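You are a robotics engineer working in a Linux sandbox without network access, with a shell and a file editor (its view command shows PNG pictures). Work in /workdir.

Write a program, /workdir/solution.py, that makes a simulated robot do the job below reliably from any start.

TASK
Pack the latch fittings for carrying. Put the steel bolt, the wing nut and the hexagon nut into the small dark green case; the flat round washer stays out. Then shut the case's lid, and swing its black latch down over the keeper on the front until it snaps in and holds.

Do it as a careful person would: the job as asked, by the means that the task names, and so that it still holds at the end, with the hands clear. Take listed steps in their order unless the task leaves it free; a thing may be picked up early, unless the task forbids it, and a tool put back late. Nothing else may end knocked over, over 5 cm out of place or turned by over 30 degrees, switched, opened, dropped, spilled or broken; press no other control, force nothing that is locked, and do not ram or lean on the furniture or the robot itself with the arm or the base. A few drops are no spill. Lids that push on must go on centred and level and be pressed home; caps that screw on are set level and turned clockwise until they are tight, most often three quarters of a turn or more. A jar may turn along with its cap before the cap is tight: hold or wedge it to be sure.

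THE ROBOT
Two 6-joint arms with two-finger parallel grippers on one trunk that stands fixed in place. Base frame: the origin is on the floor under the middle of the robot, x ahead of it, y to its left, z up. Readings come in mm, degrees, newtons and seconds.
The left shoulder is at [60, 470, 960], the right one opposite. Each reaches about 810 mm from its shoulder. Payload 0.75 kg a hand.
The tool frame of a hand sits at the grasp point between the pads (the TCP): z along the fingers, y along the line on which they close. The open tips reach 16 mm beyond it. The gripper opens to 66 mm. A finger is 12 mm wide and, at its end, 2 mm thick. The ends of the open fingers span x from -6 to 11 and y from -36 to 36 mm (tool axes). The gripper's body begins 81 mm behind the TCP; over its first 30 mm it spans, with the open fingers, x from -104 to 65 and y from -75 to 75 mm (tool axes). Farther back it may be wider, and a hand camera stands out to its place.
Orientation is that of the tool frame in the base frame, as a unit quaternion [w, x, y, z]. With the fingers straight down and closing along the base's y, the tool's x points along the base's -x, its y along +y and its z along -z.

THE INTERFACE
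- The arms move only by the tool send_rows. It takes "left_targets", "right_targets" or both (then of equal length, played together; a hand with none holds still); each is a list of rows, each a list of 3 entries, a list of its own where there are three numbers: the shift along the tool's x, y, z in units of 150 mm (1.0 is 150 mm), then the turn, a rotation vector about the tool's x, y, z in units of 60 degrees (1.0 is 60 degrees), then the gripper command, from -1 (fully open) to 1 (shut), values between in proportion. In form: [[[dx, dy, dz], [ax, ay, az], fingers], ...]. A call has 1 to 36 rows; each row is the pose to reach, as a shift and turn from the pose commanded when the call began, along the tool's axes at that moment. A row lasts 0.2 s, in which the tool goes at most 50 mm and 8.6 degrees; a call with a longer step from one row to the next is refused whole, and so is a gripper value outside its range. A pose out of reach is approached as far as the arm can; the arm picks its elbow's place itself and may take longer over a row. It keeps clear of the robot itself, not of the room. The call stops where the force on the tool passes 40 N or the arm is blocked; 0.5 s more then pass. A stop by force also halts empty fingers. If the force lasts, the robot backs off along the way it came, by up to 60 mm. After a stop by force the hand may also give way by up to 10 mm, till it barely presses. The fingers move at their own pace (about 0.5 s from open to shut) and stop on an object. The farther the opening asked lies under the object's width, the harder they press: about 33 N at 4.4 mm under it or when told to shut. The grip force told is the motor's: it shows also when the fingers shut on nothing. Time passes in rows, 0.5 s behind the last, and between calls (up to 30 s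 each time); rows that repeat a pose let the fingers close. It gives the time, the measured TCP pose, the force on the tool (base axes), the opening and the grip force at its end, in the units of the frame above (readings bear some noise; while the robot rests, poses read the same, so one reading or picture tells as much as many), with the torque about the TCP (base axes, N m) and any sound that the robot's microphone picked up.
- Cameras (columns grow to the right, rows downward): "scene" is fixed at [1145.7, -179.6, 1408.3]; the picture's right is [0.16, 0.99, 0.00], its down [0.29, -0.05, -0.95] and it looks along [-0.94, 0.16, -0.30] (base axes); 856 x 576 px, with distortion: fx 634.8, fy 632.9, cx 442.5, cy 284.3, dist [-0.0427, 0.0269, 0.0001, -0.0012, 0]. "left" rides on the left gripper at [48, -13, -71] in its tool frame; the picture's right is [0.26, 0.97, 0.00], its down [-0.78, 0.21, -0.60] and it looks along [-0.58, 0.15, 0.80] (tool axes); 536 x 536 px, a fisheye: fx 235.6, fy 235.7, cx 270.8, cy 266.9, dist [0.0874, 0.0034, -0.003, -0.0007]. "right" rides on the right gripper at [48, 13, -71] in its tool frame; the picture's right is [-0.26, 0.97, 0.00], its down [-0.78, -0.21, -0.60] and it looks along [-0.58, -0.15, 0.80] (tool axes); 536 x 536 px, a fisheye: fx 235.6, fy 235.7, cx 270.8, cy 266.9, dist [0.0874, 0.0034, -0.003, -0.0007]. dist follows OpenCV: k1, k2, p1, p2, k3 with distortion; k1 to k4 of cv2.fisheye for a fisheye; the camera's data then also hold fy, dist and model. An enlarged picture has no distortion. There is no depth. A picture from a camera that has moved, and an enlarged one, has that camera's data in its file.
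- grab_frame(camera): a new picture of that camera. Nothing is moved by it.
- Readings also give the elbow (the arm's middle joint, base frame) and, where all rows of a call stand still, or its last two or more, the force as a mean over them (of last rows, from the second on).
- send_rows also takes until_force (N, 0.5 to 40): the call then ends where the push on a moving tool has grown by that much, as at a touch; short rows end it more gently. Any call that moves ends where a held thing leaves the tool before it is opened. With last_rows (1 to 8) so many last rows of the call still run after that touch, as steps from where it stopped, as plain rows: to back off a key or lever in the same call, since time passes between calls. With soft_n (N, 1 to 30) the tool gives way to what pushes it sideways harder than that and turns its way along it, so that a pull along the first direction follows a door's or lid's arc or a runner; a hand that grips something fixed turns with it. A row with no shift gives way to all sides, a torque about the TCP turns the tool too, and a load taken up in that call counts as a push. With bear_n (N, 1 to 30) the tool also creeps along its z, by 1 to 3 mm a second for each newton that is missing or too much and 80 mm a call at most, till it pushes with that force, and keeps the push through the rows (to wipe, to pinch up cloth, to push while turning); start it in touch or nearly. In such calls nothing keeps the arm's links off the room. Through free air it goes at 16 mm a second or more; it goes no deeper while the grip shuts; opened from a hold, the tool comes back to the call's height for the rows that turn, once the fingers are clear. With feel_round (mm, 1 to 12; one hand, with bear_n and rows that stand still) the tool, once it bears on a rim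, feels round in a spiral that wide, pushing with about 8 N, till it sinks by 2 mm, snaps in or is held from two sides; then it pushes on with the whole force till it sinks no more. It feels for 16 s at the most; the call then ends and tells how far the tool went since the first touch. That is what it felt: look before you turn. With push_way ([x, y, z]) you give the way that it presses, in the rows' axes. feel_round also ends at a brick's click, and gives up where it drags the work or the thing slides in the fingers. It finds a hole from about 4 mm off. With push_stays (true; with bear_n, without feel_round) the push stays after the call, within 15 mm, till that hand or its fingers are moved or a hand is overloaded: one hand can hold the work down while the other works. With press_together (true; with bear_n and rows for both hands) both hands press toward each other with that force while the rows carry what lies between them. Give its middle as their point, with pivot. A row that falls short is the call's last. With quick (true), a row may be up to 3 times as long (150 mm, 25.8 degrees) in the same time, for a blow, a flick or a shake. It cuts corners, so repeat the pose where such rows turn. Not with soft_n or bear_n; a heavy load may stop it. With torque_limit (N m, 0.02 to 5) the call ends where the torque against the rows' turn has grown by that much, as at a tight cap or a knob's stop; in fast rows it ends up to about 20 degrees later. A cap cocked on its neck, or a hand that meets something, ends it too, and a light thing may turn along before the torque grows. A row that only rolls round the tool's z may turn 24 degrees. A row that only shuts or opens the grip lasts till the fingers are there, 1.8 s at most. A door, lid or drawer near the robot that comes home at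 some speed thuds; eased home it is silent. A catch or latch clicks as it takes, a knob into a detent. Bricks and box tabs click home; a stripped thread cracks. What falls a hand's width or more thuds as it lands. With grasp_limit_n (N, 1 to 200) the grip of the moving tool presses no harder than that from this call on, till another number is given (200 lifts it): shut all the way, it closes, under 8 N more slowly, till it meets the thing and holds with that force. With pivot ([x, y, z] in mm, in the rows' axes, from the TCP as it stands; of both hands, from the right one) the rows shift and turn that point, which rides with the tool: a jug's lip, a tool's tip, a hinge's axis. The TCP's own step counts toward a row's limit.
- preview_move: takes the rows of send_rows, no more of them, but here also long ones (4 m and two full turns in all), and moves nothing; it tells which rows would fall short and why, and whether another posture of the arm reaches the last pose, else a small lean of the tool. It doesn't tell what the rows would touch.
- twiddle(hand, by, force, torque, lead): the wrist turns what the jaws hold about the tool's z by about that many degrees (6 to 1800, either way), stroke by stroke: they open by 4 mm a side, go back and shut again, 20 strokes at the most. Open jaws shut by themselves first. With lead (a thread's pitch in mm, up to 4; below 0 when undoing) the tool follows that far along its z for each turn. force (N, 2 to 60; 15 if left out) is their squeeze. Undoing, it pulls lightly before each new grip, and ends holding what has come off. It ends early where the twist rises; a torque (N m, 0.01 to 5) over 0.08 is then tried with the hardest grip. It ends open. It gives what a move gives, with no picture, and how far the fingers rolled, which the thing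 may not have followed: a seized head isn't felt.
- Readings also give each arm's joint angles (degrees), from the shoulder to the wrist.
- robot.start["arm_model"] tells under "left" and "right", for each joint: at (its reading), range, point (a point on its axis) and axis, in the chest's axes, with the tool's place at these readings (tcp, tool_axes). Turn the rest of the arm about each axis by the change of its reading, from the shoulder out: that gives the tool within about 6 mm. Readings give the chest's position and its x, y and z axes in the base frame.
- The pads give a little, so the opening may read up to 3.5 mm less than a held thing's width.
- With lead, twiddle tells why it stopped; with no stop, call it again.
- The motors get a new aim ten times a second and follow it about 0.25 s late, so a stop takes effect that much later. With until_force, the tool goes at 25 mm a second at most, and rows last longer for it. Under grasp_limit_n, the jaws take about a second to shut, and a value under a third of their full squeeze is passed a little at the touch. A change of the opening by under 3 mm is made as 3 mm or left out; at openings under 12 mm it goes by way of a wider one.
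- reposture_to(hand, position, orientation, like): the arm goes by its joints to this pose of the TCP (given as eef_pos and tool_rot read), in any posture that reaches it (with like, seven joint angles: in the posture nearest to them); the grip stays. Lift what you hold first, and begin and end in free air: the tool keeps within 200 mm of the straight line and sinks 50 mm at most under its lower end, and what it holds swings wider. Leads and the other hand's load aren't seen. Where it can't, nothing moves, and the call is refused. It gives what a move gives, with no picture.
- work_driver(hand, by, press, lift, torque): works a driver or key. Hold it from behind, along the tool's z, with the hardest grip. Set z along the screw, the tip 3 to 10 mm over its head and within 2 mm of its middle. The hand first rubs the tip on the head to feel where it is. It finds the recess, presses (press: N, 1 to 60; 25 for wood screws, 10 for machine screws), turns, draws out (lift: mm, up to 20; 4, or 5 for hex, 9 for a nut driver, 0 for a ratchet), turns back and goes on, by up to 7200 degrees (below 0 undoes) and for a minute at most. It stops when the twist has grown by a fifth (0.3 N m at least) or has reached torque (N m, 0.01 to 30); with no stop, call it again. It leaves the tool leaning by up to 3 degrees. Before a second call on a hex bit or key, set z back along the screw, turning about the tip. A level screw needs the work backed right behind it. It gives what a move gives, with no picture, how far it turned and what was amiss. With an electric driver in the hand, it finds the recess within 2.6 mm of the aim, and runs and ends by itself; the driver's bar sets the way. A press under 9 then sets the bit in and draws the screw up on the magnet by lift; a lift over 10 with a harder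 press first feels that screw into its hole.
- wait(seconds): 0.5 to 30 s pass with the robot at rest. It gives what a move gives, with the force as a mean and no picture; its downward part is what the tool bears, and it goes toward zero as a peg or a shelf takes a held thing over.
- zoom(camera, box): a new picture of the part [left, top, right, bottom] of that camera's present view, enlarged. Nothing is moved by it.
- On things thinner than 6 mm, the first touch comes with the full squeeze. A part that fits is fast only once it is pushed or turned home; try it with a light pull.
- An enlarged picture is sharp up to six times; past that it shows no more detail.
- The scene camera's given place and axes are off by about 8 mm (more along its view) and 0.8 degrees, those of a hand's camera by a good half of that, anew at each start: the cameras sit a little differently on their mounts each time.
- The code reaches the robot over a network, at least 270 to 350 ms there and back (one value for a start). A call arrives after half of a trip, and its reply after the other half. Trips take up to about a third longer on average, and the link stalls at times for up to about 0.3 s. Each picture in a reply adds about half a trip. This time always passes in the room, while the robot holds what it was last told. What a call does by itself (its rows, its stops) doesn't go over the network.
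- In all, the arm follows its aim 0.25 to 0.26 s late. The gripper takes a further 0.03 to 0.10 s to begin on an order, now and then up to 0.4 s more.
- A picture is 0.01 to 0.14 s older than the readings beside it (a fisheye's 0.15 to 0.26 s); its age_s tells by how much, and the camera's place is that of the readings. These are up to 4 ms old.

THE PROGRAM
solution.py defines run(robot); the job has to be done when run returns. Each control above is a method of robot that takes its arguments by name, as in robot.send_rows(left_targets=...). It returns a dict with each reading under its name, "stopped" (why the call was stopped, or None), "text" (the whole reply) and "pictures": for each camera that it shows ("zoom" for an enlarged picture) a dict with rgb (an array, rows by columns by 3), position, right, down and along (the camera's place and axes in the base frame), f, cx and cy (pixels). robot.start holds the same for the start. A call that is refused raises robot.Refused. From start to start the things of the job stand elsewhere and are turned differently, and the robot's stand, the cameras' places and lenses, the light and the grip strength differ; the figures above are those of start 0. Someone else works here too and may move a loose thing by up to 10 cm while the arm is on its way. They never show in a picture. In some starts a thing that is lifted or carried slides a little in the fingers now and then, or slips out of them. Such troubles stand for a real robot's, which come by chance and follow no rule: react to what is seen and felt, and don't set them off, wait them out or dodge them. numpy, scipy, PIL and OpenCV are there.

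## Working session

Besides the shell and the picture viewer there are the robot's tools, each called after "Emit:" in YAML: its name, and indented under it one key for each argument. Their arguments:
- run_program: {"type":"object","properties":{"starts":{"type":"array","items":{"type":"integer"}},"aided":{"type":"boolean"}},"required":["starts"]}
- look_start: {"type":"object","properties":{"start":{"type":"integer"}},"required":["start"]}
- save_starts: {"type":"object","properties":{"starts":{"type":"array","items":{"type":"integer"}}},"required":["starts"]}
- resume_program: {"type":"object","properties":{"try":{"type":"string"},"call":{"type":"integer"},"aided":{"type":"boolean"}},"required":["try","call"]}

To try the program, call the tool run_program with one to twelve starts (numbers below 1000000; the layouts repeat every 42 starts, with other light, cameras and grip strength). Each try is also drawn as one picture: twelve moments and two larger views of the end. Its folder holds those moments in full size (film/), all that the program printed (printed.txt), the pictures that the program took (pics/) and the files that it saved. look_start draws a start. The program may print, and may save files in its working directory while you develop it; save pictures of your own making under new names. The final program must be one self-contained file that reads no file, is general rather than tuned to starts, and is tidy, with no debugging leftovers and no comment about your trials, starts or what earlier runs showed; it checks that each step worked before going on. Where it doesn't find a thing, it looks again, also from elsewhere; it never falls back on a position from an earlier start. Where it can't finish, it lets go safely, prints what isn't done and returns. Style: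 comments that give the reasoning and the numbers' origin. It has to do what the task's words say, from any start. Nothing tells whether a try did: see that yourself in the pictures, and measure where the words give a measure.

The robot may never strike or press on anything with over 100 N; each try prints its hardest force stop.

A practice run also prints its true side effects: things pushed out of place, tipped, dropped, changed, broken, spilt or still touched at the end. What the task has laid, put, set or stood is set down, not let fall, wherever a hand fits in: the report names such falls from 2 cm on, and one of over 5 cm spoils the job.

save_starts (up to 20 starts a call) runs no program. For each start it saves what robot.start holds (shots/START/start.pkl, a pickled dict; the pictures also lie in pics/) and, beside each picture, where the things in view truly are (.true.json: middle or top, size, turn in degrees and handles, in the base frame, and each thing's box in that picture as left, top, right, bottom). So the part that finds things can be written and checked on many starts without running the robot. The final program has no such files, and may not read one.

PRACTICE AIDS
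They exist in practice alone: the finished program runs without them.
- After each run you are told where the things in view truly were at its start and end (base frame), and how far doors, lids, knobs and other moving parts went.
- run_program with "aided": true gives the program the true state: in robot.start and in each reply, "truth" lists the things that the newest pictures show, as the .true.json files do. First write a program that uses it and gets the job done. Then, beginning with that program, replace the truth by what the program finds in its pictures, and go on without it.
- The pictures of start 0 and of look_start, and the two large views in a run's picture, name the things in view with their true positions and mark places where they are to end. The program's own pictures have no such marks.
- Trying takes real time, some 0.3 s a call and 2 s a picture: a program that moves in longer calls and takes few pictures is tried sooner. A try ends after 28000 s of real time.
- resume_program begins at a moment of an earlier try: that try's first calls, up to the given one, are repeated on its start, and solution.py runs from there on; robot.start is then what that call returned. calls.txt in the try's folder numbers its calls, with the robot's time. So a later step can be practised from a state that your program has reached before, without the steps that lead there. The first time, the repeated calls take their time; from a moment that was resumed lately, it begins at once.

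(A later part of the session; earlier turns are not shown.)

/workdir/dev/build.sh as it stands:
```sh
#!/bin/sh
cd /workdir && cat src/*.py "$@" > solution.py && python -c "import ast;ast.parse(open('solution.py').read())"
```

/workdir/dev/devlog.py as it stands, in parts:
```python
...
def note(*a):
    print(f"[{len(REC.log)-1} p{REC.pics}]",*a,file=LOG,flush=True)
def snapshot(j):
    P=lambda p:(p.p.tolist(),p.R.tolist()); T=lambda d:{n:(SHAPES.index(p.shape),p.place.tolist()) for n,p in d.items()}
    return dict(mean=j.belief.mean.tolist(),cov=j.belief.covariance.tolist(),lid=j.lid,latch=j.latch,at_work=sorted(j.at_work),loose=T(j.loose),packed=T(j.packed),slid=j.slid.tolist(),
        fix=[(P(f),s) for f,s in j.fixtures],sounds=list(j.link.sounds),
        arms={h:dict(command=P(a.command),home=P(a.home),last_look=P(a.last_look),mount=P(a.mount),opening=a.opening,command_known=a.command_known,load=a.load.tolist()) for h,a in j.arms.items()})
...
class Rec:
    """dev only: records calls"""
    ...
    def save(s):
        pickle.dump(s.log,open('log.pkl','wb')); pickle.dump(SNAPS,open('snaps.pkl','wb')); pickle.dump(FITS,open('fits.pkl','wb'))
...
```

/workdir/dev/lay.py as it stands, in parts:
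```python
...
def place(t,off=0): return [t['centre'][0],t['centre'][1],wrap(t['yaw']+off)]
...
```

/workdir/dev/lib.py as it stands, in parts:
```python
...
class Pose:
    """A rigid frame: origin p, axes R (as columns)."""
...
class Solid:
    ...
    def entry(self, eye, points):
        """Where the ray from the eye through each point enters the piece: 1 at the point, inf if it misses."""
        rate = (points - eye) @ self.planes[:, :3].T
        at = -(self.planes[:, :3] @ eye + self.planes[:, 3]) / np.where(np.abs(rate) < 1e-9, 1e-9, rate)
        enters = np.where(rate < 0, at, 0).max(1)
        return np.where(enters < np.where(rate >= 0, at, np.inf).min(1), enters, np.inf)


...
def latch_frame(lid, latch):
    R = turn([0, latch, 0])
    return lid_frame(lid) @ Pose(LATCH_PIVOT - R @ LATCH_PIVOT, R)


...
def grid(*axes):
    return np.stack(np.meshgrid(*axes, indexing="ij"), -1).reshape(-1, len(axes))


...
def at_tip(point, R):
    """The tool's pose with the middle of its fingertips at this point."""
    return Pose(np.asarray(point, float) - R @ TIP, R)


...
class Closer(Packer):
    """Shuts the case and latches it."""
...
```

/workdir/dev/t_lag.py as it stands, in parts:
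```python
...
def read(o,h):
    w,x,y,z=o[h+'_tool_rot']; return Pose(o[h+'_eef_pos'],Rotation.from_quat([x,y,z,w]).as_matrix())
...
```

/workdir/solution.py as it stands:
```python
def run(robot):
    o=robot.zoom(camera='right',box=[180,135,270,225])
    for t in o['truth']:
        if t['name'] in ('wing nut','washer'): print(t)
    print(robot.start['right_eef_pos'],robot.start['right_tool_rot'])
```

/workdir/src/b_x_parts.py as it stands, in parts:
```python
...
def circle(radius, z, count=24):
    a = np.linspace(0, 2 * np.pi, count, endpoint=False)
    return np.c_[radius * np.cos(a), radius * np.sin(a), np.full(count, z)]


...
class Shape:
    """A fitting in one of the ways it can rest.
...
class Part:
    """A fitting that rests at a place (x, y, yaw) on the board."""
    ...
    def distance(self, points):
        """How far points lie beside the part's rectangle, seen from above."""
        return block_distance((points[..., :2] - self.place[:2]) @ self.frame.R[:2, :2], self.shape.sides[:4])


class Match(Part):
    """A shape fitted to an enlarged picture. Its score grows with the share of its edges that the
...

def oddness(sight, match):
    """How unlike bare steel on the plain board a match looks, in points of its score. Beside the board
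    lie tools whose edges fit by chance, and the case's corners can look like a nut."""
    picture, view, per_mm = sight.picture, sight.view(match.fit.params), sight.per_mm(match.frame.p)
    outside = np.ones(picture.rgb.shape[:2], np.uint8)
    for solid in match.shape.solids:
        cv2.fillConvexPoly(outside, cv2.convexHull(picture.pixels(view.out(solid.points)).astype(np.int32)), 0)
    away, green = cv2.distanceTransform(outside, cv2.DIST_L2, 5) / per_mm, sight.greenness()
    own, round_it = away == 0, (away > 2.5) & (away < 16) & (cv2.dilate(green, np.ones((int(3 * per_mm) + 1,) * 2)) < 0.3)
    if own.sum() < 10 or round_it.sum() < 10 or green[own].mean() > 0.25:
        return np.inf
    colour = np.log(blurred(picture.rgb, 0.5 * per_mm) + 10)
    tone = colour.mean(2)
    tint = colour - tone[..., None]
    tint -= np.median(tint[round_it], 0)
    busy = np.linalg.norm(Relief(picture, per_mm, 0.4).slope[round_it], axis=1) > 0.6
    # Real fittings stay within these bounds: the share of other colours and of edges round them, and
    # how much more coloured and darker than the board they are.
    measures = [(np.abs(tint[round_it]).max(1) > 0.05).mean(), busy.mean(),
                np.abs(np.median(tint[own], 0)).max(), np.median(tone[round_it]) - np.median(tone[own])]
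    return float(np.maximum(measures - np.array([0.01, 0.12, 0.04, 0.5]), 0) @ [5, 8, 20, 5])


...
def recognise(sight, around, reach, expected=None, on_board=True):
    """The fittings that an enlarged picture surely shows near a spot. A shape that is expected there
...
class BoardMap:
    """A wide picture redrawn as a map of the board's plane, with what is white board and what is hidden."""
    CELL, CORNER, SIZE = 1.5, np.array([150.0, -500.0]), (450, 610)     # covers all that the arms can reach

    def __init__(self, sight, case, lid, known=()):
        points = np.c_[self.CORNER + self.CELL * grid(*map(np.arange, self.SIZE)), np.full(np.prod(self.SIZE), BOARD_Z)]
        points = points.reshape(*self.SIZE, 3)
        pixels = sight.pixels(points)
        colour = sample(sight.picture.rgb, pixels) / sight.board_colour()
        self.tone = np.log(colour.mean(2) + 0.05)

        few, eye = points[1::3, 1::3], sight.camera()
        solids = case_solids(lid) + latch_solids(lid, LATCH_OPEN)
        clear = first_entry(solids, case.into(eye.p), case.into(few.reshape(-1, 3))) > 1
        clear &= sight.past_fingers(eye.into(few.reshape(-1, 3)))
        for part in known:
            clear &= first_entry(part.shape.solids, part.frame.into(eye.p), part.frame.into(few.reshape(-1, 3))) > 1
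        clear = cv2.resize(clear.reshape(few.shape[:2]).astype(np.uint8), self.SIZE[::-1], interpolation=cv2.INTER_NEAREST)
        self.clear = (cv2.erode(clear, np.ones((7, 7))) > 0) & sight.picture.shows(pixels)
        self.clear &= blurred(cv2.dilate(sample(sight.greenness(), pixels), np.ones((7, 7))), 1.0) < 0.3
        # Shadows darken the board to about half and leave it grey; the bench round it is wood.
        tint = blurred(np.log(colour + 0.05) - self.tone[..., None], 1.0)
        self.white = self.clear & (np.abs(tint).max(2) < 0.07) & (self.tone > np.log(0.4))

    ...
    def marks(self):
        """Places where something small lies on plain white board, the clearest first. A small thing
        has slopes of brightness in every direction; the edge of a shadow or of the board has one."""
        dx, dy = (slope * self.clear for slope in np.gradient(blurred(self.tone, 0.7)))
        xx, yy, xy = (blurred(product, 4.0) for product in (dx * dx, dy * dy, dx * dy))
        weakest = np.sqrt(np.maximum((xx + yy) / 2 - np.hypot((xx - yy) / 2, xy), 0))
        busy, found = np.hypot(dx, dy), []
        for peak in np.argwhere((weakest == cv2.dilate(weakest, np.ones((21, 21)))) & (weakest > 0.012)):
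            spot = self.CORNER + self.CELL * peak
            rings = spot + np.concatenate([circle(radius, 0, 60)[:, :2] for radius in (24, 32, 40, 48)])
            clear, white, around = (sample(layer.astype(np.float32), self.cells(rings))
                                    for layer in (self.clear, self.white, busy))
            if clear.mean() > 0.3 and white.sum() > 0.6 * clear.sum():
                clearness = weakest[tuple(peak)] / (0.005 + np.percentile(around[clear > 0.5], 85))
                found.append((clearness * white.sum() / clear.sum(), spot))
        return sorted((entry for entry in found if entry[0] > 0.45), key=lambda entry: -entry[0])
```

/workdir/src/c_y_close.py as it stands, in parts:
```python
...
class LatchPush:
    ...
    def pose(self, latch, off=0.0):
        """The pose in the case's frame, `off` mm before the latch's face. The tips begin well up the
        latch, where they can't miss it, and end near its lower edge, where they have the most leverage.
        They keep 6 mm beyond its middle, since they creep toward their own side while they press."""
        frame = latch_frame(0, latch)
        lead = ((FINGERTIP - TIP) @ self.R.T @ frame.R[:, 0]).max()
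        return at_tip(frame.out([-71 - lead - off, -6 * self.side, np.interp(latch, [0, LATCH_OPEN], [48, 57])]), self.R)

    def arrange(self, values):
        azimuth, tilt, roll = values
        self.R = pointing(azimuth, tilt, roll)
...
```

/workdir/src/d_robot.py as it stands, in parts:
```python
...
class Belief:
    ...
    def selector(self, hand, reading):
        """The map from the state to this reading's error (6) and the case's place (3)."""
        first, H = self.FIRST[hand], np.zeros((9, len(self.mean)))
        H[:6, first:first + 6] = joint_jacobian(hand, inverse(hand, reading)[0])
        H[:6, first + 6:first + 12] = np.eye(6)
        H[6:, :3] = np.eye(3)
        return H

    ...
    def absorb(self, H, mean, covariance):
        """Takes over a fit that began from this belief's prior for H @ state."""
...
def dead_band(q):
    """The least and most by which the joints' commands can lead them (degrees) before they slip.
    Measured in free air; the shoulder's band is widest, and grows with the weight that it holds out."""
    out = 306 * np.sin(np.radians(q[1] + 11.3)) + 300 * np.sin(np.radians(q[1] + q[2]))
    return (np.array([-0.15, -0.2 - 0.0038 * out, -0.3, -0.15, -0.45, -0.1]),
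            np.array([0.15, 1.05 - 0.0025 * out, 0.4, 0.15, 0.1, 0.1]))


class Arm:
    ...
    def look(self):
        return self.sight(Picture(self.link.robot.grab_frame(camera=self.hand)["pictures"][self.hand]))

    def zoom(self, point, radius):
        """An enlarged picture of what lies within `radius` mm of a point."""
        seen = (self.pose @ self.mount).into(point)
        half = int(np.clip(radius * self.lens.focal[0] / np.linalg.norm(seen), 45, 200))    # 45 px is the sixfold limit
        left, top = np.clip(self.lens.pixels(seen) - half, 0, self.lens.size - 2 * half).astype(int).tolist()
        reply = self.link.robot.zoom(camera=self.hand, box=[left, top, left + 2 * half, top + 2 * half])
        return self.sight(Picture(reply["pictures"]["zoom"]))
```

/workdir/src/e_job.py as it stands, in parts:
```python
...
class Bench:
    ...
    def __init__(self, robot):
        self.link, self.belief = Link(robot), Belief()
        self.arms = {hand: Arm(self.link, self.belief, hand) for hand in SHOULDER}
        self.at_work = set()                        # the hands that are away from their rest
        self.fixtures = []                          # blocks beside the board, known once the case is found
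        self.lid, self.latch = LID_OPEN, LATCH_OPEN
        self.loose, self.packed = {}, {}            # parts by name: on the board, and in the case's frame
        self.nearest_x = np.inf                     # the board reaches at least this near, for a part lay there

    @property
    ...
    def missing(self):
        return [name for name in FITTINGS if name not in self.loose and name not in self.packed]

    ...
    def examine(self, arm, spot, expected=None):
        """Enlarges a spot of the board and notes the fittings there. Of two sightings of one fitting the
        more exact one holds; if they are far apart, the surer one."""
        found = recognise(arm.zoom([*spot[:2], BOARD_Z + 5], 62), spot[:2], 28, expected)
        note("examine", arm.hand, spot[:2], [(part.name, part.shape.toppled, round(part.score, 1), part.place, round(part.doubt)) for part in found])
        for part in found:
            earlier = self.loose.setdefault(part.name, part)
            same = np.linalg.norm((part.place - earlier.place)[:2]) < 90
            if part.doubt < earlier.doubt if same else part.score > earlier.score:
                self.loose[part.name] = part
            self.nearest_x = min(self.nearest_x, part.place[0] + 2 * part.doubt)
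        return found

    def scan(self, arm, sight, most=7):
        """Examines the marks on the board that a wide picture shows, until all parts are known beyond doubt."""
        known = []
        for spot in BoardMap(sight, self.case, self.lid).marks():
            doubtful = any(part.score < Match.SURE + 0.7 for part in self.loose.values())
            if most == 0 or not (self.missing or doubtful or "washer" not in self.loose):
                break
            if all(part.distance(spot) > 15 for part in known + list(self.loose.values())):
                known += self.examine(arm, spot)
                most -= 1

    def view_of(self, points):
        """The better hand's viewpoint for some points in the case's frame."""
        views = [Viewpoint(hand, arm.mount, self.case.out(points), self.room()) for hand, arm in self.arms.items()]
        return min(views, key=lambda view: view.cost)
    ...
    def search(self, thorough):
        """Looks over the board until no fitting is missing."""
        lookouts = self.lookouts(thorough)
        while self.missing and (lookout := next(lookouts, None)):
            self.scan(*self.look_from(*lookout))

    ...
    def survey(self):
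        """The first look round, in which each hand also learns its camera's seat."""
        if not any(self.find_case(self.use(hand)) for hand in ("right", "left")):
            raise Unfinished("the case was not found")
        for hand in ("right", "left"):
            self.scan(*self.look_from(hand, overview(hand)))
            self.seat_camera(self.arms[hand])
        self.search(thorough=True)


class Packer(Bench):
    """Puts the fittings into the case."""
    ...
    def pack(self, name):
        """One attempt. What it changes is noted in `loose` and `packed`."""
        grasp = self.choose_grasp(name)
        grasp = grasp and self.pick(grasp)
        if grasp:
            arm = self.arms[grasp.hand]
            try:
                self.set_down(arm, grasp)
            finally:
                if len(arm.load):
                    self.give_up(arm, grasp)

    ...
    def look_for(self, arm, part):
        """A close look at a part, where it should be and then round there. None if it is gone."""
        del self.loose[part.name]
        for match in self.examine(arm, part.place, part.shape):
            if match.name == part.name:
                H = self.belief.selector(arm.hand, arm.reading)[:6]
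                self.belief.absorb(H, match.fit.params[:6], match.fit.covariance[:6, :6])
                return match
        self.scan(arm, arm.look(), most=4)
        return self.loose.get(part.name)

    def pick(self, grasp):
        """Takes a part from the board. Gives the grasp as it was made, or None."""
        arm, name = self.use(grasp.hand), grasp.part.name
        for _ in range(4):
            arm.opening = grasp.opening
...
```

```bash
cd /workdir && cat dev/t_band.py; echo ------; cat dev/t_lump.py; echo -----; cat dev/t_sq.py; echo ----; cat dev/verdict.py; ls runs | tail -70 | tr '\n' ' '
```

```text
import sys,pickle,glob,numpy as np
sys.path.insert(0,'/workdir/dev')
from lib import *
np.set_printoptions(precision=4,suppress=True,linewidth=220)
D=[]
for n,d in enumerate(sorted(glob.glob('/workdir/runs/03[2-8]_start*'))):
    try: log=pickle.load(open(d+'/log.pkl','rb')); S=pickle.load(open(d+'/snaps.pkl','rb'))
    except: continue
    for c in range(1,len(log)-1):
        if log[c][0]!='send_rows' or log[c][2]['stopped'] or 'out of reach' in log[c][2]['text'] or c not in S or c-1 not in S: continue
        hs=[h for h in SHOULDER if h+'_targets' in log[c][1]]
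        if len(hs)!=1: continue
        h=hs[0]; rows=log[c][1][h+'_targets']
        if len(rows)<5 or not S[c]['arms'][h]['command_known']: continue
        o=log[c][2]; w,x,y,z=o[h+'_tool_rot']; rd=Pose(o[h+'_eef_pos'],Rotation.from_quat([x,y,z,w]).as_matrix())
        if rd.out(TIP)[2]<945: continue
        c0=Pose(*S[c-1]['arms'][h]['command'])
        Q=np.array([inverse(h,c0@Pose(np.array(r[0])*150,turn(np.array(r[1])*60)))[0] for r in rows])
        q=inverse(h,rd)[0]; lead=Q[-1]-q
        k=min(6,len(Q)-1); dq=Q[-1]-Q[-1-k]; mono=np.all(np.diff(Q[-1-k:],axis=0)*np.sign(dq)>-1e-3,axis=0)
        out=306*np.sin(np.radians(q[1]+11.3))+300*np.sin(np.radians(q[1]+q[2]))
        hand=200*rd.R[:2,2]@[np.cos(np.radians(q[0])),np.sin(np.radians(q[0]))]
        D.append((n,h=='left',out,hand,lead[1],dq[1]*mono[1],lead[2],dq[2]*mono[2],300*np.sin(np.radians(q[1]+q[2]))))
D=np.array(D); pickle.dump(D,open('/workdir/dev/band.pkl','wb'))
for name,li,di,oi in (('shoulder',4,5,2),('elbow',6,7,8)):
  for side,m in (('low',D[:,di]<-2.5),('high',D[:,di]>2.5)):
    E=D[m]
    for cols in ([oi],[oi,3]):
        A=np.c_[np.ones(len(E)),E[:,cols]]; w=np.ones(len(E))
        for _ in range(6):
            b=np.linalg.lstsq(A*w[:,None],E[:,li]*w,rcond=None)[0]; r=E[:,li]-A@b; w=1/np.sqrt(1+(r/0.5)**2)
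        g=E[:,0]*2+E[:,1]; mu={k:np.median(r[g==k]) for k in set(g) if (g==k).sum()>=4}
        print(name,side,len(E),b,'mad',np.median(abs(r)).round(3),'per-arm sd',np.std(list(mu.values())).round(3))
E=D[D[:,5]<-2.5]
for lo,hi in ((0,300),(300,400),(400,480),(480,530),(530,620)):
    print(lo,hi,[(int(m.sum()),np.median(E[m,4]-(-0.2-0.0038*E[m,2])).round(2)) if m.any() else None for a,b in ((-100,40),(40,100),(100,150),(150,201)) for m in [(E[:,2]>lo)&(E[:,2]<hi)&(E[:,3]>a)&(E[:,3]<b)]])
------
exec(open('/workdir/dev/t_wn.py').read().split('tiles=[]')[0])
import glob,time
fs=sorted(f.split('/')[-1][:-4] for f in glob.glob(D+'*.png'))
case=Pose.on_board([408,-10,-10]); wide=None
for f in fs:
    if 'scene' in f: continue
    if not f.endswith('zoom'):
        wide=pic(f); hand=f[4:]; continue
    if int(f[:3])<90 or 190<int(f[:3])<222: continue
    MM=M if hand=='right' else Pose([48,-13,-71],Rotation.from_matrix(np.array([[0.26,0.97,0],[-0.78,0.21,-0.60],[-0.58,0.15,0.80]]).T).as_matrix())
    p=pic(f); reading=wide.told@MM.inverse(); s=Sight(p,reading,reading.inverse()@p.told,66,np.zeros(6),cov)
    spot=s.board_points(p.size/2,5)[:2]
    found=recognise(s,spot,28); t=time.time()
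    mk=BoardMap(s,case,LID_OPEN,found).marks()
    print(f,spot,[(m.name,m.place[:2]) for m in found],[(round(c,1),q) for c,q in mk[:3]],round(time.time()-t,1))
-----
import glob,re,sys,pickle,numpy as np
sys.path.insert(0,'/workdir/dev')
from lib import *
np.set_printoptions(precision=0,suppress=True,linewidth=200)
for d in sorted(glob.glob('/workdir/runs/03[1-8]_start*')):
    try: t=open(d+'/notes.txt').read()
    except: continue
    L=[l for l in t.split('\n') if ' squeeze ' in l]
    if not L: continue
    rows=[]
    for l in L:
        m=re.match(r'\[(\d+) p\d+\]\s+squeeze (\d+) \(array\(\[([^\]]*)\]',l)
        rows.append((int(m[1]),int(m[2]),[float(x) for x in m[3].split(',')]))
    log=pickle.load(open(d+'/log.pkl','rb')); S=pickle.load(open(d+'/snaps.pkl','rb'))
    lat=[l for l in t.split('\n') if '] latch ' in l][-1]; back=lat.split()[3]; h='left' if back=='right' else 'right'
    c=rows[0][0]; o=log[c][2]; w,x,y,z=o[h+'_tool_rot']; R=Rotation.from_quat([x,y,z,w]).as_matrix()
    case=Pose.on_board(S[c]['mean'][:3]); R=case.R.T@R; s=1 if h=='left' else -1
    az=np.degrees(np.arctan2(R[1,2],R[0,2]))*s; tilt=np.degrees(np.arccos(-R[2,2]))
    print(d[-14:],h[0],'az',round(az),'tilt',round(tilt),'q4',round(o[h+'_joint angles'][5]),'F',rows[-1][1],'n',len(rows),'z',np.array([r[2][2] for r in rows]),'y',np.array([rows[0][2][1],rows[-1][2][1]])*s)
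----
import pickle,sys,glob,numpy as np
for d in sorted(glob.glob(f'/workdir/runs/{sys.argv[1]}_*')):
    L=pickle.load(open(d+'/log.pkl','rb')); rel={}; first={}; case=None; maxf=0
    for n,kw,o in L:
        T={t['name']:t for t in o.get('truth') or []}
        for k,t in T.items(): first.setdefault(k,t)
        case=T.get('small case',case)
        for k in ('bolt','wing nut','nut','washer'):
            if k in T and case:
                a=np.radians(case['yaw']+90); v=np.subtract(T[k]['centre'],case['centre'])
                rel[k]=(int(v[0]*np.cos(a)+v[1]*np.sin(a)),int(-v[0]*np.sin(a)+v[1]*np.cos(a)),int(T[k]['centre'][2]-921))
                if k=='washer': w=np.linalg.norm(np.subtract(T[k]['centre'],first[k]['centre']))
    inside=all(k in rel and abs(rel[k][0])<60 and abs(rel[k][1])<70 and rel[k][2]<30 for k in ('bolt','wing nut','nut'))
    N=open(d+'/notes.txt').read()
    print(d.split('_')[-1],'IN' if inside else 'OUT?',[rel.get(k) for k in ('bolt','wing nut','nut')],'case moved',round(np.linalg.norm(np.subtract(case['centre'],first['small case']['centre']))),round(case['yaw']-first['small case']['yaw']),'washer',round(w),'slides',N.count(' wall '),'drops',N.count('DROPPED'),'sweeps',N.count(' sweep '),'latch',N.count('] latch '),'thud',N.count('thud'),'exam',N.count('examine'),'calls',len(L))
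032_start34 032_start35 032_start38 032_start40 032_start41 032_start8 033_start11 033_start12 033_start14 033_start15 033_start16 033_start18 033_start2 033_start20 033_start24 033_start5 033_start6 033_start7 034_start27 034_start28 034_start29 034_start30 034_start31 034_start35 034_start36 034_start37 034_start38 034_start39 034_start40 034_start51 035_start0 035_start10 035_start23 035_start25 035_start3 035_start58 036_start15 036_start23 036_start25 036_start58 037_start1008 037_start1009 037_start1011 037_start1012 037_start1017 037_start1018 037_start1021 037_start1025 037_start1027 037_start1029 037_start1030 037_start1031 038_start1009 038_start1021 038_start1030 039_start1021 040_start1021 041_start1021 042_start1021 043_start1021 044_start1021 045_start1021 046_start1021 047_start1021 048_start1021 049_start1021 050_start1021 051_start1021 052_start1021 053_start1030 
```

```bash
cd /workdir && python - <<'EOF'
import re
def sub(path, old, new):
    s=open(path).read(); assert s.count(old)==1,(path,old,s.count(old)); open(path,'w').write(s.replace(old,new))

sub('src/d_robot.py','''    out = 306 * np.sin(np.radians(q[1] + 11.3)) + 300 * np.sin(np.radians(q[1] + q[2]))
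    return (np.array([-0.15, -0.2 - 0.0038 * out, -0.3, -0.15, -0.45, -0.1]),
            np.array([0.15, 1.05 - 0.0025 * out, 0.4, 0.15, 0.1, 0.1]))
''','''    upper, fore, roll, bend = np.radians([q[1] + 11.3, q[1] + q[2], q[3], q[4]])
    hand_out = np.sin(fore) * np.cos(bend) + np.cos(fore) * np.sin(bend) * np.cos(roll)
    lever = 306 * np.sin(upper) + 300 * np.sin(fore) + 60 * hand_out        # the hand weighs 60 mm beyond the wrist
    return (np.array([-0.15, min(0.38 - 0.0056 * lever, -0.6), -0.3, -0.15, -0.45, -0.1]),
            np.array([0.15, 0.94 - 0.0022 * lever, 0.4, 0.15, 0.1, 0.1]))
''')

sub('src/c_y_close.py','''        latch, where they can't miss it, and end near its lower edge, where they have the most leverage.
        They keep 6 mm beyond its middle, since they creep toward their own side while they press."""
        frame = latch_frame(0, latch)
        lead = ((FINGERTIP - TIP) @ self.R.T @ frame.R[:, 0]).max()
        return at_tip(frame.out([-71 - lead - off, -6 * self.side, np.interp(latch, [0, LATCH_OPEN], [48, 57])]), self.R)
''','''        latch, where they can't miss it, and end near its lower edge, where they have the most leverage.
        Fingers that come aslant end higher, since they would slip under the edge and snag it. They keep
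        6 mm beyond its middle, since they creep toward their own side while they press."""
        frame = latch_frame(0, latch)
        lead = ((FINGERTIP - TIP) @ self.R.T @ frame.R[:, 0]).max()
        height = np.interp(latch, [0, LATCH_OPEN], [47 + 9 * abs(self.R[1, 2]), 57])
        return at_tip(frame.out([-71 - lead - off, -6 * self.side, height]), self.R)
''')

sub('src/b_x_parts.py','''    """A wide picture redrawn as a map of the board's plane, with what is white board and what is hidden."""
''','''    """A picture redrawn as a map of the board, at half the height of a nut, with what is white board and
    what the hand, the case or the known parts hide."""
''')
sub('src/b_x_parts.py','''        points = np.c_[self.CORNER + self.CELL * grid(*map(np.arange, self.SIZE)), np.full(np.prod(self.SIZE), BOARD_Z)]
        points = points.reshape(*self.SIZE, 3)
''','''        points = grid(*map(np.arange, self.SIZE), [0]) * self.CELL + [*self.CORNER, BOARD_Z + 4]
        points = points.reshape(*self.SIZE, 3)
''')
sub('src/b_x_parts.py','''        """Places where something small lies on plain white board, the clearest first. A small thing
        has slopes of brightness in every direction; the edge of a shadow or of the board has one."""
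''','''        """(clearness, spot) wherever something small lies on plain white board, the clearest first. A small
        thing has slopes of brightness in every direction; the edge of a shadow or of the board has one."""
''')
sub('src/b_x_parts.py','''def oddness(sight, match):''','''class Lump(Part):
    """Something on the board that fits no shape and is taken for a missing fitting: one that has fallen
    against another thing can rest in any way. It is given the wing nut's size and a wide grasp."""
    score, doubt = 0.0, np.inf

    def __init__(self, name, spot):
        super().__init__(Shape(name, [np.r_[circle(19, 0), circle(19, 12)]], None, [0, 0, 0], 6, 26, 1), [*spot, 0])


def oddness(sight, match):''')

sub('src/e_job.py','''        self.nearest_x = np.inf                     # the board reaches at least this near, for a part lay there
''','''        self.lumps = []                             # (clearness, spot) of what was examined and not recognised
        self.nearest_x = np.inf                     # the board reaches at least this near, for a part lay there
''')
sub('src/e_job.py','''        found = recognise(arm.zoom([*spot[:2], BOARD_Z + 5], 62), spot[:2], 28, expected)
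''','''        sight = arm.zoom([*spot[:2], BOARD_Z + 5], 62)
        found = recognise(sight, spot[:2], 28, expected)
''')
sub('src/e_job.py','''            self.nearest_x = min(self.nearest_x, part.place[0] + 2 * part.doubt)
        return found
''','''            self.nearest_x = min(self.nearest_x, part.place[0] + 2 * part.doubt)
        if self.missing:        # enlarged, a real thing has a clearness of 5 to 13, a shadow or a stain up to 3.3
            self.lumps += [(clearness, lump) for clearness, lump in BoardMap(sight, self.case, self.lid, found).marks()
                           if clearness > 4 and np.linalg.norm(lump - spot[:2]) < 30]
            note("  lumps", [(round(c, 1), s) for c, s in self.lumps[-3:]])
        return found

    def suspect(self, name):
        """Takes the clearest lump seen lately, if there is one, for a fitting that is missing."""
        lumps = [entry for entry in self.lumps if all(part.distance(entry[1]) > 0 for part in self.loose.values())]
        if lumps and name in self.missing:
            self.loose[name] = Lump(name, max(lumps, key=lambda entry: entry[0])[1])
            note("SUSPECT", name, self.loose[name].place)
''')
sub('src/e_job.py','''        """Examines the marks on the board that a wide picture shows, until all parts are known beyond doubt."""
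        known = []
        for spot in BoardMap(sight, self.case, self.lid).marks():
            doubtful = any(part.score < Match.SURE + 0.7 for part in self.loose.values())
            if most == 0 or not (self.missing or doubtful or "washer" not in self.loose):
                break
            if all(part.distance(spot) > 15 for part in known + list(self.loose.values())):
                known += self.examine(arm, spot)
                most -= 1
''','''        """Examines the marks on the board that a wide picture shows, until all parts are known beyond doubt.
        Marks where a known part lies come last: a missing fitting may have fallen against it."""
        def explained(spot, parts):
            return any(part.distance(spot) < 15 for part in parts)

        spots, seen = [spot for _, spot in BoardMap(sight, self.case, self.lid).marks()], []
        for spot in sorted(spots, key=lambda spot: explained(spot, self.loose.values())):
            doubtful = "washer" not in self.loose or any(part.score < Match.SURE + 0.7 for part in self.loose.values())
            wanted = self.missing or doubtful and not explained(spot, self.loose.values())
            if wanted and most > 0 and not explained(spot, seen):
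                seen += self.examine(arm, spot)
                most -= 1
''')
sub('src/e_job.py','''                    self.search(thorough=True)
                if name not in self.loose:
''','''                    self.search(thorough=True)
                    self.suspect(name)
                if name not in self.loose:
''')
sub('src/e_job.py','''        del self.loose[part.name]
        for match in self.examine(arm, part.place, part.shape):
            if match.name == part.name:
                H = self.belief.selector(arm.hand, arm.reading)[:6]
                self.belief.absorb(H, match.fit.params[:6], match.fit.covariance[:6, :6])
                return match
        self.scan(arm, arm.look(), most=4)
        return self.loose.get(part.name)
''','''        del self.loose[part.name]
        self.lumps.clear()
        for match in self.examine(arm, part.place, part.shape):
            if match.name == part.name:
                H = self.belief.selector(arm.hand, arm.reading)[:6]
                self.belief.absorb(H, match.fit.params[:6], match.fit.covariance[:6, :6])
                return match
        if isinstance(part, Lump):
            self.suspect(part.name)
        if part.name not in self.loose:
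            self.scan(arm, arm.look(), most=4)
        return self.loose.get(part.name)
''')
sub('src/e_job.py','''        """One attempt. What it changes is noted in `loose` and `packed`."""
''','''        """One attempt. What it changes is noted in `loose` and `packed`."""
''')
EOF
sed -i 's/T=lambda d:{n:(SHAPES.index(p.shape),p.place.tolist()) for n,p in d.items()}/T=lambda d:{n:(SHAPES.index(p.shape) if p.shape in SHAPES else 1,p.place.tolist()) for n,p in d.items()}/' dev/devlog.py
cat dev/exp20.py; grep -v "\] case" runs/038_start1030/notes.txt | head -5; ls runs/037_start1030; sed -n 60,80p runs/037_start1030/calls.txt | cut -c1-150; ls runs/053_start1030
```

```text
AIMS=[(-6,48),(-6,44),(-10,46),(-2,46),(-6,52),(-10,50),(-2,42),(-10,42),(-6,46),(-2,50)]
def true_case(robot):
    return np.array([t for t in robot.grab_frame(camera='scene')['truth'] if t['name']=='small case'][0]['centre'][:2])
def body(job,robot):
    pusher,backer=job.arms['left'],job.arms['right']
    push=LatchPush('left',job.case); backing=Backing('right',job.case)
    for y,z in AIMS:
        job.see_case(pusher)
        backer.glide(job.case@backing.pose(10)); backer.settle(job.case@backing.pose(5),3)
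        P=lambda off: job.case@push.pose(0,off).shifted([0,y+6,z-48])
        pusher.glide(P(20)); pusher.glide(P(2)); pusher.settle(P(1),2)
        t0=job.case.into(pusher.pose.out(TIP))
        job.link.sounds.clear()
        inward, aside, rows = job.case.R[:, 0], job.case.R[:, 1] * pusher.side, np.arange(24)
        forces, pulls = np.interp(rows, [3, 31], [0, 36]), np.interp(rows, [12, 31, 43], [0, 7, 18])
        shifts = np.outer(0.4 * (rows + 1), aside)
        ramps = {pusher: pusher.pressing(shifts, np.outer(forces + 2, inward) - np.outer(pulls, UP)),
                 backer: backer.pressing(shifts, np.outer(0.9 * forces, -inward - 0.2 * UP))}
        for d in range(0,24,8): job.link.send({a:r[d:d+8] for a,r in ramps.items()})
        slack = {arm: arm.command.twist_to(arm.pressing([np.zeros(3)], [np.zeros(3)])[0]) for arm in ramps}
        job.link.send({arm: [arm.command.nudged(share * twist) for share in eased(6)] for arm, twist in slack.items()})
        job.see_case(pusher); t1=job.case.into(pusher.pose.out(TIP))
        c0=true_case(robot)
        pusher.glide(pusher.pose.shifted(job.case.R @ [-30, 0, 7]))
        c1=true_case(robot)
        print((y,z),t0.round(),t1.round(),c0,c1-c0,round(yaw_of(job.case.R)))
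        if np.linalg.norm(c1-c0)>10: print('STUCK'); break
run=experiment(body,SNAP)
[5 p3] examine right [ 697.5 -284. ] []
[6 p4] examine right [ 648. -188.] [('wing nut', False, 5.4, array([ 639.1, -189.8,  124.8]), 21)]
[7 p5] examine right [ 592.5 -104. ] []
[8 p6] examine right [ 603.  -195.5] [('wing nut', False, 5.5, array([ 639.2, -189.9,  125.2]), 21), ('washer', False, 5.1, array([ 599.5, -199.7,   -2.1]), 20)]
[9 p7] examine right [ 625.5 -305. ] []
calls.txt
film
film.png
pics
printed.txt
solution.py
60 155.0 s send_rows
61 155.3 s grab_frame
62 162.9 s send_rows
63 167.8 s send_rows
64 168.1 s zoom
65 172.4 s send_rows
66 174.8 s send_rows
67 175.8 s send_rows
68 177.4 s send_rows
69 178.6 s send_rows
70 179.6 s send_rows
71 181.2 s send_rows
72 183.5 s send_rows
73 185.1 s send_rows
74 185.4 s grab_frame
75 186.1 s zoom
76 187.7 s zoom
77 193.9 s send_rows
78 197.1 s send_rows
79 197.4 s grab_frame
80 198.2 s zoom
calls.txt
film
film.png
pics
printed.txt
solution.py
```

```bash
cd /workdir && sed -i 's/min(0.38 - 0.0056 \* lever, -0.6)/0.38 - 0.0056 * lever/' src/d_robot.py && cat > dev/exp21.py <<'EOF'
def run(robot):
    global JOB
    robot=Rec(robot)
    start=dict(robot.start); start['pictures']={h:robot.grab_frame(camera=h)['pictures'][h] for h in SHOULDER}; robot.start=start
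    JOB=job=Closer(robot)
    for h,a in job.arms.items():
        a.home=Pose([300,470*a.side,1157],DOWN)
    job.at_work={'right'}
    job.belief.mean[:3]=[408,-10,-10]
    job.packed['bolt']=Part(SHAPES[0],[20,-20,90])
    try:
        for step in (job.survey,job.pack_all): step()
    except Exception: note(traceback.format_exc()); print('EXC')
    job.use(); robot.save()
EOF
dev/build.sh dev/devlog.py dev/exp21.py
```

```text
(no output)
```

Emit:
resume_program:
  try: "037_start1030"
  call: 73
  aided: true

```text
start 1030: the program ran to its end; ended at 2141 s after 641 calls; force stops 0; side effects: bit case was pushed out of place; picture: runs/054_start1030/film.png
truly, at the start (base frame, mm): bolt middle [541.0, 174.0, 930.0], turned 42.0 degrees; small case middle [456.0, -83.0, 958.0], turned -94.0 degrees; wing nut middle [639.0, -202.0, 931.0], turned 122.0 degrees; nut middle [675.0, 222.0, 925.0], turned -177.0 degrees; small case lid middle [559.0, -91.0, 1054.0], turned to 105.0 degrees (shut 0.0, open 105.0); small case latch middle [577.0, -92.0, 1139.0], turned to 80.0 degrees (shut 0.0, open 80.0); glue spreader middle [675.0, 555.0, 1021.0], turned -65.0 degrees
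truly, at the end (base frame, mm): bolt middle [421.0, 5.0, 934.0], turned -9.0 degrees; small case middle [408.0, -10.0, 958.0], turned -100.0 degrees; wing nut middle [612.0, -202.0, 932.0], turned 150.0 degrees; nut middle [440.0, -25.0, 933.0], turned -86.0 degrees; small case lid middle [509.0, -28.0, 1054.0], turned to 105.0 degrees (shut 0.0, open 105.0); small case latch middle [527.0, -31.0, 1139.0], turned to 80.0 degrees (shut 0.0, open 80.0); glue spreader middle [675.0, 555.0, 1021.0], turned -65.0 degrees
truly, parts that move: small case lid turns from 0 (shut) to 105 (open) degrees: 105 at the start, 105 to 105 on the way, 105 at the end; small case latch turns from 0 (shut) to 80 (open) degrees: 80 at the start, 80 to 80 on the way, 80 at the end; grinder pad turns from 0 (shut) to 360 (open) degrees: 0 at the start, 0 to 0 on the way, 0 at the end
EXC
```

```bash
cd /workdir && grep -v "\] case" runs/054_start1030/notes.txt | grep -v "examine.*\[\]$" | cut -c1-230 | grep -v "lumps \[\]" | awk '!(/lumps/ && seen[$0]++)' | sed 's/array//g' | head -120; tail -20 runs/054_start1030/notes.txt
```

```text
[7 p5]   lumps [(6.4, ([ 705. , -279.5]))]
[8 p6] examine right [ 622.5 -191. ] [('washer', False, 4.5, ([ 604.5, -203.1,    2.1]), 20)]
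[8 p6]   lumps [(6.4, ([ 705. , -279.5])), (6.5, ([ 624., -191.]))]
[9 p7]   lumps [(6.4, ([ 705. , -279.5])), (6.5, ([ 624., -191.]))]
[10 p8]   lumps [(6.4, ([ 705. , -279.5])), (6.5, ([ 624., -191.]))]
[11 p9]   lumps [(6.4, ([ 705. , -279.5])), (6.5, ([ 624., -191.]))]
[13 p10] mount right [-1.8  5.3 -1.3  0.1 -0.3  0. ] 178 182
[17 p12] examine left [658.5 227.5] [('nut', False, 4.6, ([666.6, 226.5,   4.2]), 12)]
[17 p12]   lumps [(6.4, ([ 705. , -279.5])), (6.5, ([ 624., -191.])), (4.6, ([651., 226.]))]
[18 p13]   lumps [(6.4, ([ 705. , -279.5])), (6.5, ([ 624., -191.])), (4.6, ([651., 226.]))]
[19 p14]   lumps [(6.4, ([ 705. , -279.5])), (6.5, ([ 624., -191.])), (4.6, ([651., 226.]))]
[20 p15]   lumps [(6.4, ([ 705. , -279.5])), (6.5, ([ 624., -191.])), (4.6, ([651., 226.]))]
[21 p16]   lumps [(6.4, ([ 705. , -279.5])), (6.5, ([ 624., -191.])), (4.6, ([651., 226.]))]
[23 p17] mount left [ 0.8  1.6  5.7 -0.2 -0.3  0.1] 167 182
[26 p19]   lumps [(6.4, ([ 705. , -279.5])), (6.5, ([ 624., -191.])), (4.6, ([651., 226.]))]
[27 p20]   lumps [(6.4, ([ 705. , -279.5])), (6.5, ([ 624., -191.])), (4.6, ([651., 226.]))]
[28 p21]   lumps [(6.4, ([ 705. , -279.5])), (6.5, ([ 624., -191.])), (4.6, ([651., 226.]))]
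[29 p22]   lumps [(6.4, ([ 705. , -279.5])), (6.5, ([ 624., -191.])), (4.6, ([651., 226.]))]
[30 p23]   lumps [(6.4, ([ 705. , -279.5])), (6.5, ([ 624., -191.])), (4.6, ([651., 226.]))]
[31 p24]   lumps [(6.4, ([ 705. , -279.5])), (6.5, ([ 624., -191.])), (4.6, ([651., 226.]))]
[32 p25] examine left [673.5 229. ] [('nut', False, 4.6, ([667.6, 228.8,   5. ]), 12)]
[32 p25]   lumps [(6.5, ([ 624., -191.])), (4.6, ([651., 226.])), (4.6, ([652.5, 226. ]))]
[36 p27]   lumps [(6.5, ([ 624., -191.])), (4.6, ([651., 226.])), (4.6, ([652.5, 226. ]))]
[37 p28]   lumps [(6.5, ([ 624., -191.])), (4.6, ([651., 226.])), (4.6, ([652.5, 226. ]))]
[38 p29]   lumps [(6.5, ([ 624., -191.])), (4.6, ([651., 226.])), (4.6, ([652.5, 226. ]))]
[39 p30] examine right [ 624. -200.] [('washer', False, 4.4, ([ 605.3, -211.3,   -0.8]), 11)]
[39 p30]   lumps [(4.6, ([651., 226.])), (4.6, ([652.5, 226. ])), (7.0, ([ 624. , -201.5]))]
[42 p32]   lumps [(4.6, ([651., 226.])), (4.6, ([652.5, 226. ])), (7.0, ([ 624. , -201.5]))]
[43 p33]   lumps [(4.6, ([651., 226.])), (4.6, ([652.5, 226. ])), (7.0, ([ 624. , -201.5]))]
[44 p34]   lumps [(4.6, ([651., 226.])), (4.6, ([652.5, 226. ])), (7.0, ([ 624. , -201.5]))]
[48 p36]   lumps [(4.6, ([651., 226.])), (4.6, ([652.5, 226. ])), (7.0, ([ 624. , -201.5]))]
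[49 p37]   lumps [(4.6, ([651., 226.])), (4.6, ([652.5, 226. ])), (7.0, ([ 624. , -201.5]))]
[50 p38]   lumps [(4.6, ([651., 226.])), (4.6, ([652.5, 226. ])), (7.0, ([ 624. , -201.5]))]
[54 p40]   lumps [(4.6, ([651., 226.])), (4.6, ([652.5, 226. ])), (7.0, ([ 624. , -201.5]))]
[55 p41]   lumps [(4.6, ([652.5, 226. ])), (7.0, ([ 624. , -201.5])), (6.5, ([ 613.5, -200. ]))]
[63 p44]   lumps [(4.6, ([652.5, 226. ])), (7.0, ([ 624. , -201.5])), (6.5, ([ 613.5, -200. ]))]
[64 p45]   lumps [(4.6, ([652.5, 226. ])), (7.0, ([ 624. , -201.5])), (6.5, ([ 613.5, -200. ]))]
[65 p46]   lumps [(4.6, ([652.5, 226. ])), (7.0, ([ 624. , -201.5])), (6.5, ([ 613.5, -200. ]))]
[66 p47]   lumps [(4.6, ([652.5, 226. ])), (7.0, ([ 624. , -201.5])), (6.5, ([ 613.5, -200. ]))]
[67 p48]   lumps [(4.6, ([652.5, 226. ])), (7.0, ([ 624. , -201.5])), (6.5, ([ 613.5, -200. ]))]
[68 p49]   lumps [(4.6, ([652.5, 226. ])), (7.0, ([ 624. , -201.5])), (6.5, ([ 613.5, -200. ]))]
[69 p50] examine left [672.  215.5] [('nut', False, 5.4, ([671.2, 217.3,   2.7]), 11)]
[69 p50]   lumps [(7.0, ([ 624. , -201.5])), (6.5, ([ 613.5, -200. ])), (7.4, ([658.5, 208. ]))]
[73 p52]   lumps [(7.0, ([ 624. , -201.5])), (6.5, ([ 613.5, -200. ])), (7.4, ([658.5, 208. ]))]
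[74 p53]   lumps [(7.0, ([ 624. , -201.5])), (6.5, ([ 613.5, -200. ])), (7.4, ([658.5, 208. ]))]
[75 p54] examine right [ 616.5 -206. ] [('washer', False, 4.2, ([ 598.8, -215.6,    1.5]), 10)]
[75 p54]   lumps [(6.5, ([ 613.5, -200. ])), (7.4, ([658.5, 208. ])), (6.8, ([ 616.5, -207.5]))]
[78 p56]   lumps [(6.5, ([ 613.5, -200. ])), (7.4, ([658.5, 208. ])), (6.8, ([ 616.5, -207.5]))]
[82 p58]   lumps [(6.5, ([ 613.5, -200. ])), (7.4, ([658.5, 208. ])), (6.8, ([ 616.5, -207.5]))]
[83 p59]   lumps [(6.5, ([ 613.5, -200. ])), (7.4, ([658.5, 208. ])), (6.8, ([ 616.5, -207.5]))]
[84 p60]   lumps [(6.5, ([ 613.5, -200. ])), (7.4, ([658.5, 208. ])), (6.8, ([ 616.5, -207.5]))]
[85 p61]   lumps [(6.5, ([ 613.5, -200. ])), (7.4, ([658.5, 208. ])), (6.8, ([ 616.5, -207.5]))]
[86 p62]   lumps [(6.5, ([ 613.5, -200. ])), (7.4, ([658.5, 208. ])), (6.8, ([ 616.5, -207.5]))]
[87 p63]   lumps [(6.5, ([ 613.5, -200. ])), (7.4, ([658.5, 208. ])), (6.8, ([ 616.5, -207.5]))]
[88 p64] examine left [679.5 218.5] [('nut', False, 4.3, ([677.7, 219. ,   2.9]), 11)]
[88 p64]   lumps [(6.5, ([ 613.5, -200. ])), (7.4, ([658.5, 208. ])), (6.8, ([ 616.5, -207.5]))]
[91 p66]   lumps [(6.5, ([ 613.5, -200. ])), (7.4, ([658.5, 208. ])), (6.8, ([ 616.5, -207.5]))]
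[92 p67]   lumps [(6.5, ([ 613.5, -200. ])), (7.4, ([658.5, 208. ])), (6.8, ([ 616.5, -207.5]))]
[93 p68]   lumps [(6.5, ([ 613.5, -200. ])), (7.4, ([658.5, 208. ])), (6.8, ([ 616.5, -207.5]))]
[94 p69]   lumps [(6.5, ([ 613.5, -200. ])), (7.4, ([658.5, 208. ])), (6.8, ([ 616.5, -207.5]))]
[95 p70]   lumps [(6.5, ([ 613.5, -200. ])), (7.4, ([658.5, 208. ])), (6.8, ([ 616.5, -207.5]))]
[96 p71]   lumps [(6.5, ([ 613.5, -200. ])), (7.4, ([658.5, 208. ])), (6.8, ([ 616.5, -207.5]))]
[97 p72]   lumps [(6.5, ([ 613.5, -200. ])), (7.4, ([658.5, 208. ])), (6.8, ([ 616.5, -207.5]))]
[101 p74]   lumps [(6.5, ([ 613.5, -200. ])), (7.4, ([658.5, 208. ])), (6.8, ([ 616.5, -207.5]))]
[102 p75]   lumps [(6.5, ([ 613.5, -200. ])), (7.4, ([658.5, 208. ])), (6.8, ([ 616.5, -207.5]))]
[103 p76]   lumps [(6.5, ([ 613.5, -200. ])), (7.4, ([658.5, 208. ])), (6.8, ([ 616.5, -207.5]))]
[104 p77]   lumps [(6.5, ([ 613.5, -200. ])), (7.4, ([658.5, 208. ])), (6.8, ([ 616.5, -207.5]))]
[105 p78] examine right [ 618. -209.] [('washer', False, 3.8, ([ 603. , -216.9,    1.2]), 9)]
[105 p78]   lumps [(7.4, ([658.5, 208. ])), (6.8, ([ 616.5, -207.5])), (6.2, ([ 621., -206.]))]
[108 p80]   lumps [(7.4, ([658.5, 208. ])), (6.8, ([ 616.5, -207.5])), (6.2, ([ 621., -206.]))]
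[109 p81]   lumps [(7.4, ([658.5, 208. ])), (6.8, ([ 616.5, -207.5])), (6.2, ([ 621., -206.]))]
[110 p82]   lumps [(7.4, ([658.5, 208. ])), (6.8, ([ 616.5, -207.5])), (6.2, ([ 621., -206.]))]
[111 p83]   lumps [(7.4, ([658.5, 208. ])), (6.8, ([ 616.5, -207.5])), (6.2, ([ 621., -206.]))]
[112 p84]   lumps [(7.4, ([658.5, 208. ])), (6.8, ([ 616.5, -207.5])), (6.2, ([ 621., -206.]))]
[113 p85]   lumps [(7.4, ([658.5, 208. ])), (6.8, ([ 616.5, -207.5])), (6.2, ([ 621., -206.]))]
[114 p86]   lumps [(7.4, ([658.5, 208. ])), (6.8, ([ 616.5, -207.5])), (6.2, ([ 621., -206.]))]
[118 p88]   lumps [(7.4, ([658.5, 208. ])), (6.8, ([ 616.5, -207.5])), (6.2, ([ 621., -206.]))]
[119 p89]   lumps [(7.4, ([658.5, 208. ])), (6.8, ([ 616.5, -207.5])), (6.2, ([ 621., -206.]))]
[120 p90]   lumps [(7.4, ([658.5, 208. ])), (6.8, ([ 616.5, -207.5])), (6.2, ([ 621., -206.]))]
[121 p91]   lumps [(7.4, ([658.5, 208. ])), (6.8, ([ 616.5, -207.5])), (6.2, ([ 621., -206.]))]
[122 p92]   lumps [(7.4, ([658.5, 208. ])), (6.8, ([ 616.5, -207.5])), (6.2, ([ 621., -206.]))]
[123 p93]   lumps [(7.4, ([658.5, 208. ])), (6.8, ([ 616.5, -207.5])), (6.2, ([ 621., -206.]))]
[124 p94] examine left [681.  215.5] [('nut', False, 4.7, ([676.9, 217.3,   2.1]), 11)]
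[124 p94]   lumps [(6.8, ([ 616.5, -207.5])), (6.2, ([ 621., -206.])), (4.7, ([663. , 215.5]))]
[128 p96]   lumps [(6.8, ([ 616.5, -207.5])), (6.2, ([ 621., -206.])), (4.7, ([663. , 215.5]))]
[129 p97]   lumps [(6.8, ([ 616.5, -207.5])), (6.2, ([ 621., -206.])), (4.7, ([663. , 215.5]))]
[130 p98]   lumps [(6.8, ([ 616.5, -207.5])), (6.2, ([ 621., -206.])), (4.7, ([663. , 215.5]))]
[131 p99]   lumps [(6.8, ([ 616.5, -207.5])), (6.2, ([ 621., -206.])), (4.7, ([663. , 215.5]))]
[132 p100] examine right [ 625.5 -210.5] [('washer', False, 4.0, ([ 604.8, -217.5,    2.2]), 10)]
[132 p100]   lumps [(6.2, ([ 621., -206.])), (4.7, ([663. , 215.5])), (7.1, ([ 624. , -207.5]))]
[135 p102]   lumps [(6.2, ([ 621., -206.])), (4.7, ([663. , 215.5])), (7.1, ([ 624. , -207.5]))]
[136 p103]   lumps [(6.2, ([ 621., -206.])), (4.7, ([663. , 215.5])), (7.1, ([ 624. , -207.5]))]
[137 p104]   lumps [(6.2, ([ 621., -206.])), (4.7, ([663. , 215.5])), (7.1, ([ 624. , -207.5]))]
[138 p105]   lumps [(6.2, ([ 621., -206.])), (4.7, ([663. , 215.5])), (7.1, ([ 624. , -207.5]))]
[139 p106] examine right [670.5 211. ] [('nut', False, 3.6, ([681.1, 219.6,   1.1]), 11)]
[139 p106]   lumps [(4.7, ([663. , 215.5])), (7.1, ([ 624. , -207.5])), (4.1, ([667.5, 206.5]))]
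[143 p108]   lumps [(4.7, ([663. , 215.5])), (7.1, ([ 624. , -207.5])), (4.1, ([667.5, 206.5]))]
[144 p109]   lumps [(4.7, ([663. , 215.5])), (7.1, ([ 624. , -207.5])), (4.1, ([667.5, 206.5]))]
[145 p110]   lumps [(4.7, ([663. , 215.5])), (7.1, ([ 624. , -207.5])), (4.1, ([667.5, 206.5]))]
[146 p111]   lumps [(4.7, ([663. , 215.5])), (7.1, ([ 624. , -207.5])), (4.1, ([667.5, 206.5]))]
[150 p113]   lumps [(7.1, ([ 624. , -207.5])), (4.1, ([667.5, 206.5])), (8.3, ([ 612. , -204.5]))]
[158 p116]   lumps [(7.1, ([ 624. , -207.5])), (4.1, ([667.5, 206.5])), (8.3, ([ 612. , -204.5]))]
[159 p117]   lumps [(7.1, ([ 624. , -207.5])), (4.1, ([667.5, 206.5])), (8.3, ([ 612. , -204.5]))]
[160 p118]   lumps [(7.1, ([ 624. , -207.5])), (4.1, ([667.5, 206.5])), (8.3, ([ 612. , -204.5]))]
[161 p119]   lumps [(7.1, ([ 624. , -207.5])), (4.1, ([667.5, 206.5])), (8.3, ([ 612. , -204.5]))]
[162 p120]   lumps [(7.1, ([ 624. , -207.5])), (4.1, ([667.5, 206.5])), (8.3, ([ 612. , -204.5]))]
[163 p121] examine left [679.5 220. ] [('nut', False, 4.7, ([676.7, 217.2,  -0.3]), 11)]
[163 p121]   lumps [(4.1, ([667.5, 206.5])), (8.3, ([ 612. , -204.5])), (6.1, ([670.5, 206.5]))]
[167 p123]   lumps [(4.1, ([667.5, 206.5])), (8.3, ([ 612. , -204.5])), (6.1, ([670.5, 206.5]))]
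[168 p124]   lumps [(4.1, ([667.5, 206.5])), (8.3, ([ 612. , -204.5])), (6.1, ([670.5, 206.5]))]
[169 p125] examine right [ 615. -209.] [('washer', False, 4.4, ([ 598.2, -218.5,    1.2]), 11)]
[169 p125]   lumps [(8.3, ([ 612. , -204.5])), (6.1, ([670.5, 206.5])), (6.5, ([ 606., -209.]))]
[172 p127]   lumps [(8.3, ([ 612. , -204.5])), (6.1, ([670.5, 206.5])), (6.5, ([ 606., -209.]))]
[176 p129]   lumps [(8.3, ([ 612. , -204.5])), (6.1, ([670.5, 206.5])), (6.5, ([ 606., -209.]))]
[177 p130]   lumps [(8.3, ([ 612. , -204.5])), (6.1, ([670.5, 206.5])), (6.5, ([ 606., -209.]))]
[178 p131]   lumps [(8.3, ([ 612. , -204.5])), (6.1, ([670.5, 206.5])), (6.5, ([ 606., -209.]))]
[179 p132]   lumps [(8.3, ([ 612. , -204.5])), (6.1, ([670.5, 206.5])), (6.5, ([ 606., -209.]))]
[180 p133]   lumps [(8.3, ([ 612. , -204.5])), (6.1, ([670.5, 206.5])), (6.5, ([ 606., -209.]))]
[181 p134] examine left [682.5 215.5] [('nut', False, 4.3, ([678.5, 217.2,   2.7]), 11)]
[181 p134]   lumps [(8.3, ([ 612. , -204.5])), (6.1, ([670.5, 206.5])), (6.5, ([ 606., -209.]))]
[632 p465]   lumps [(5.9, array([661.5, 218.5]))]
[635 p466] case right 0 [(105.0, 258, 267)] (3, array([-0.6,  0.7,  1.3, -0.8, -0.5,  0.2,  0.2, -0.1,  0. ]))
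[636 p467] examine right [523.5 -39.5] []
[636 p467]   lumps [(5.9, array([661.5, 218.5]))]
[637 p468] examine right [ 723. -386.] []
[637 p468]   lumps [(5.9, array([661.5, 218.5]))]
[638 p469] examine right [ 621. -320.] []
[638 p469]   lumps [(5.9, array([661.5, 218.5]))]
[639 p470] examine right [ 715.5 -309.5] []
[639 p470]   lumps [(5.9, array([661.5, 218.5]))]
[640 p471] examine right [ 624. -209.] [('washer', False, 4.2, array([ 603.3, -214.7,    0.5]), 13)]
[640 p471]   lumps [(5.9, array([661.5, 218.5])), (6.8, array([ 622.5, -204.5]))]
[640 p471] Traceback (most recent call last):
  File "solution.py", line 1959, in run
    for step in (job.survey,job.pack_all): step()
                                           ~~~~^^
  File "solution.py", line 1578, in pack_all
    raise Unfinished("these are not in the case: " + ", ".join(outside))
<run_path>.Unfinished: these are not in the case: wing nut
```

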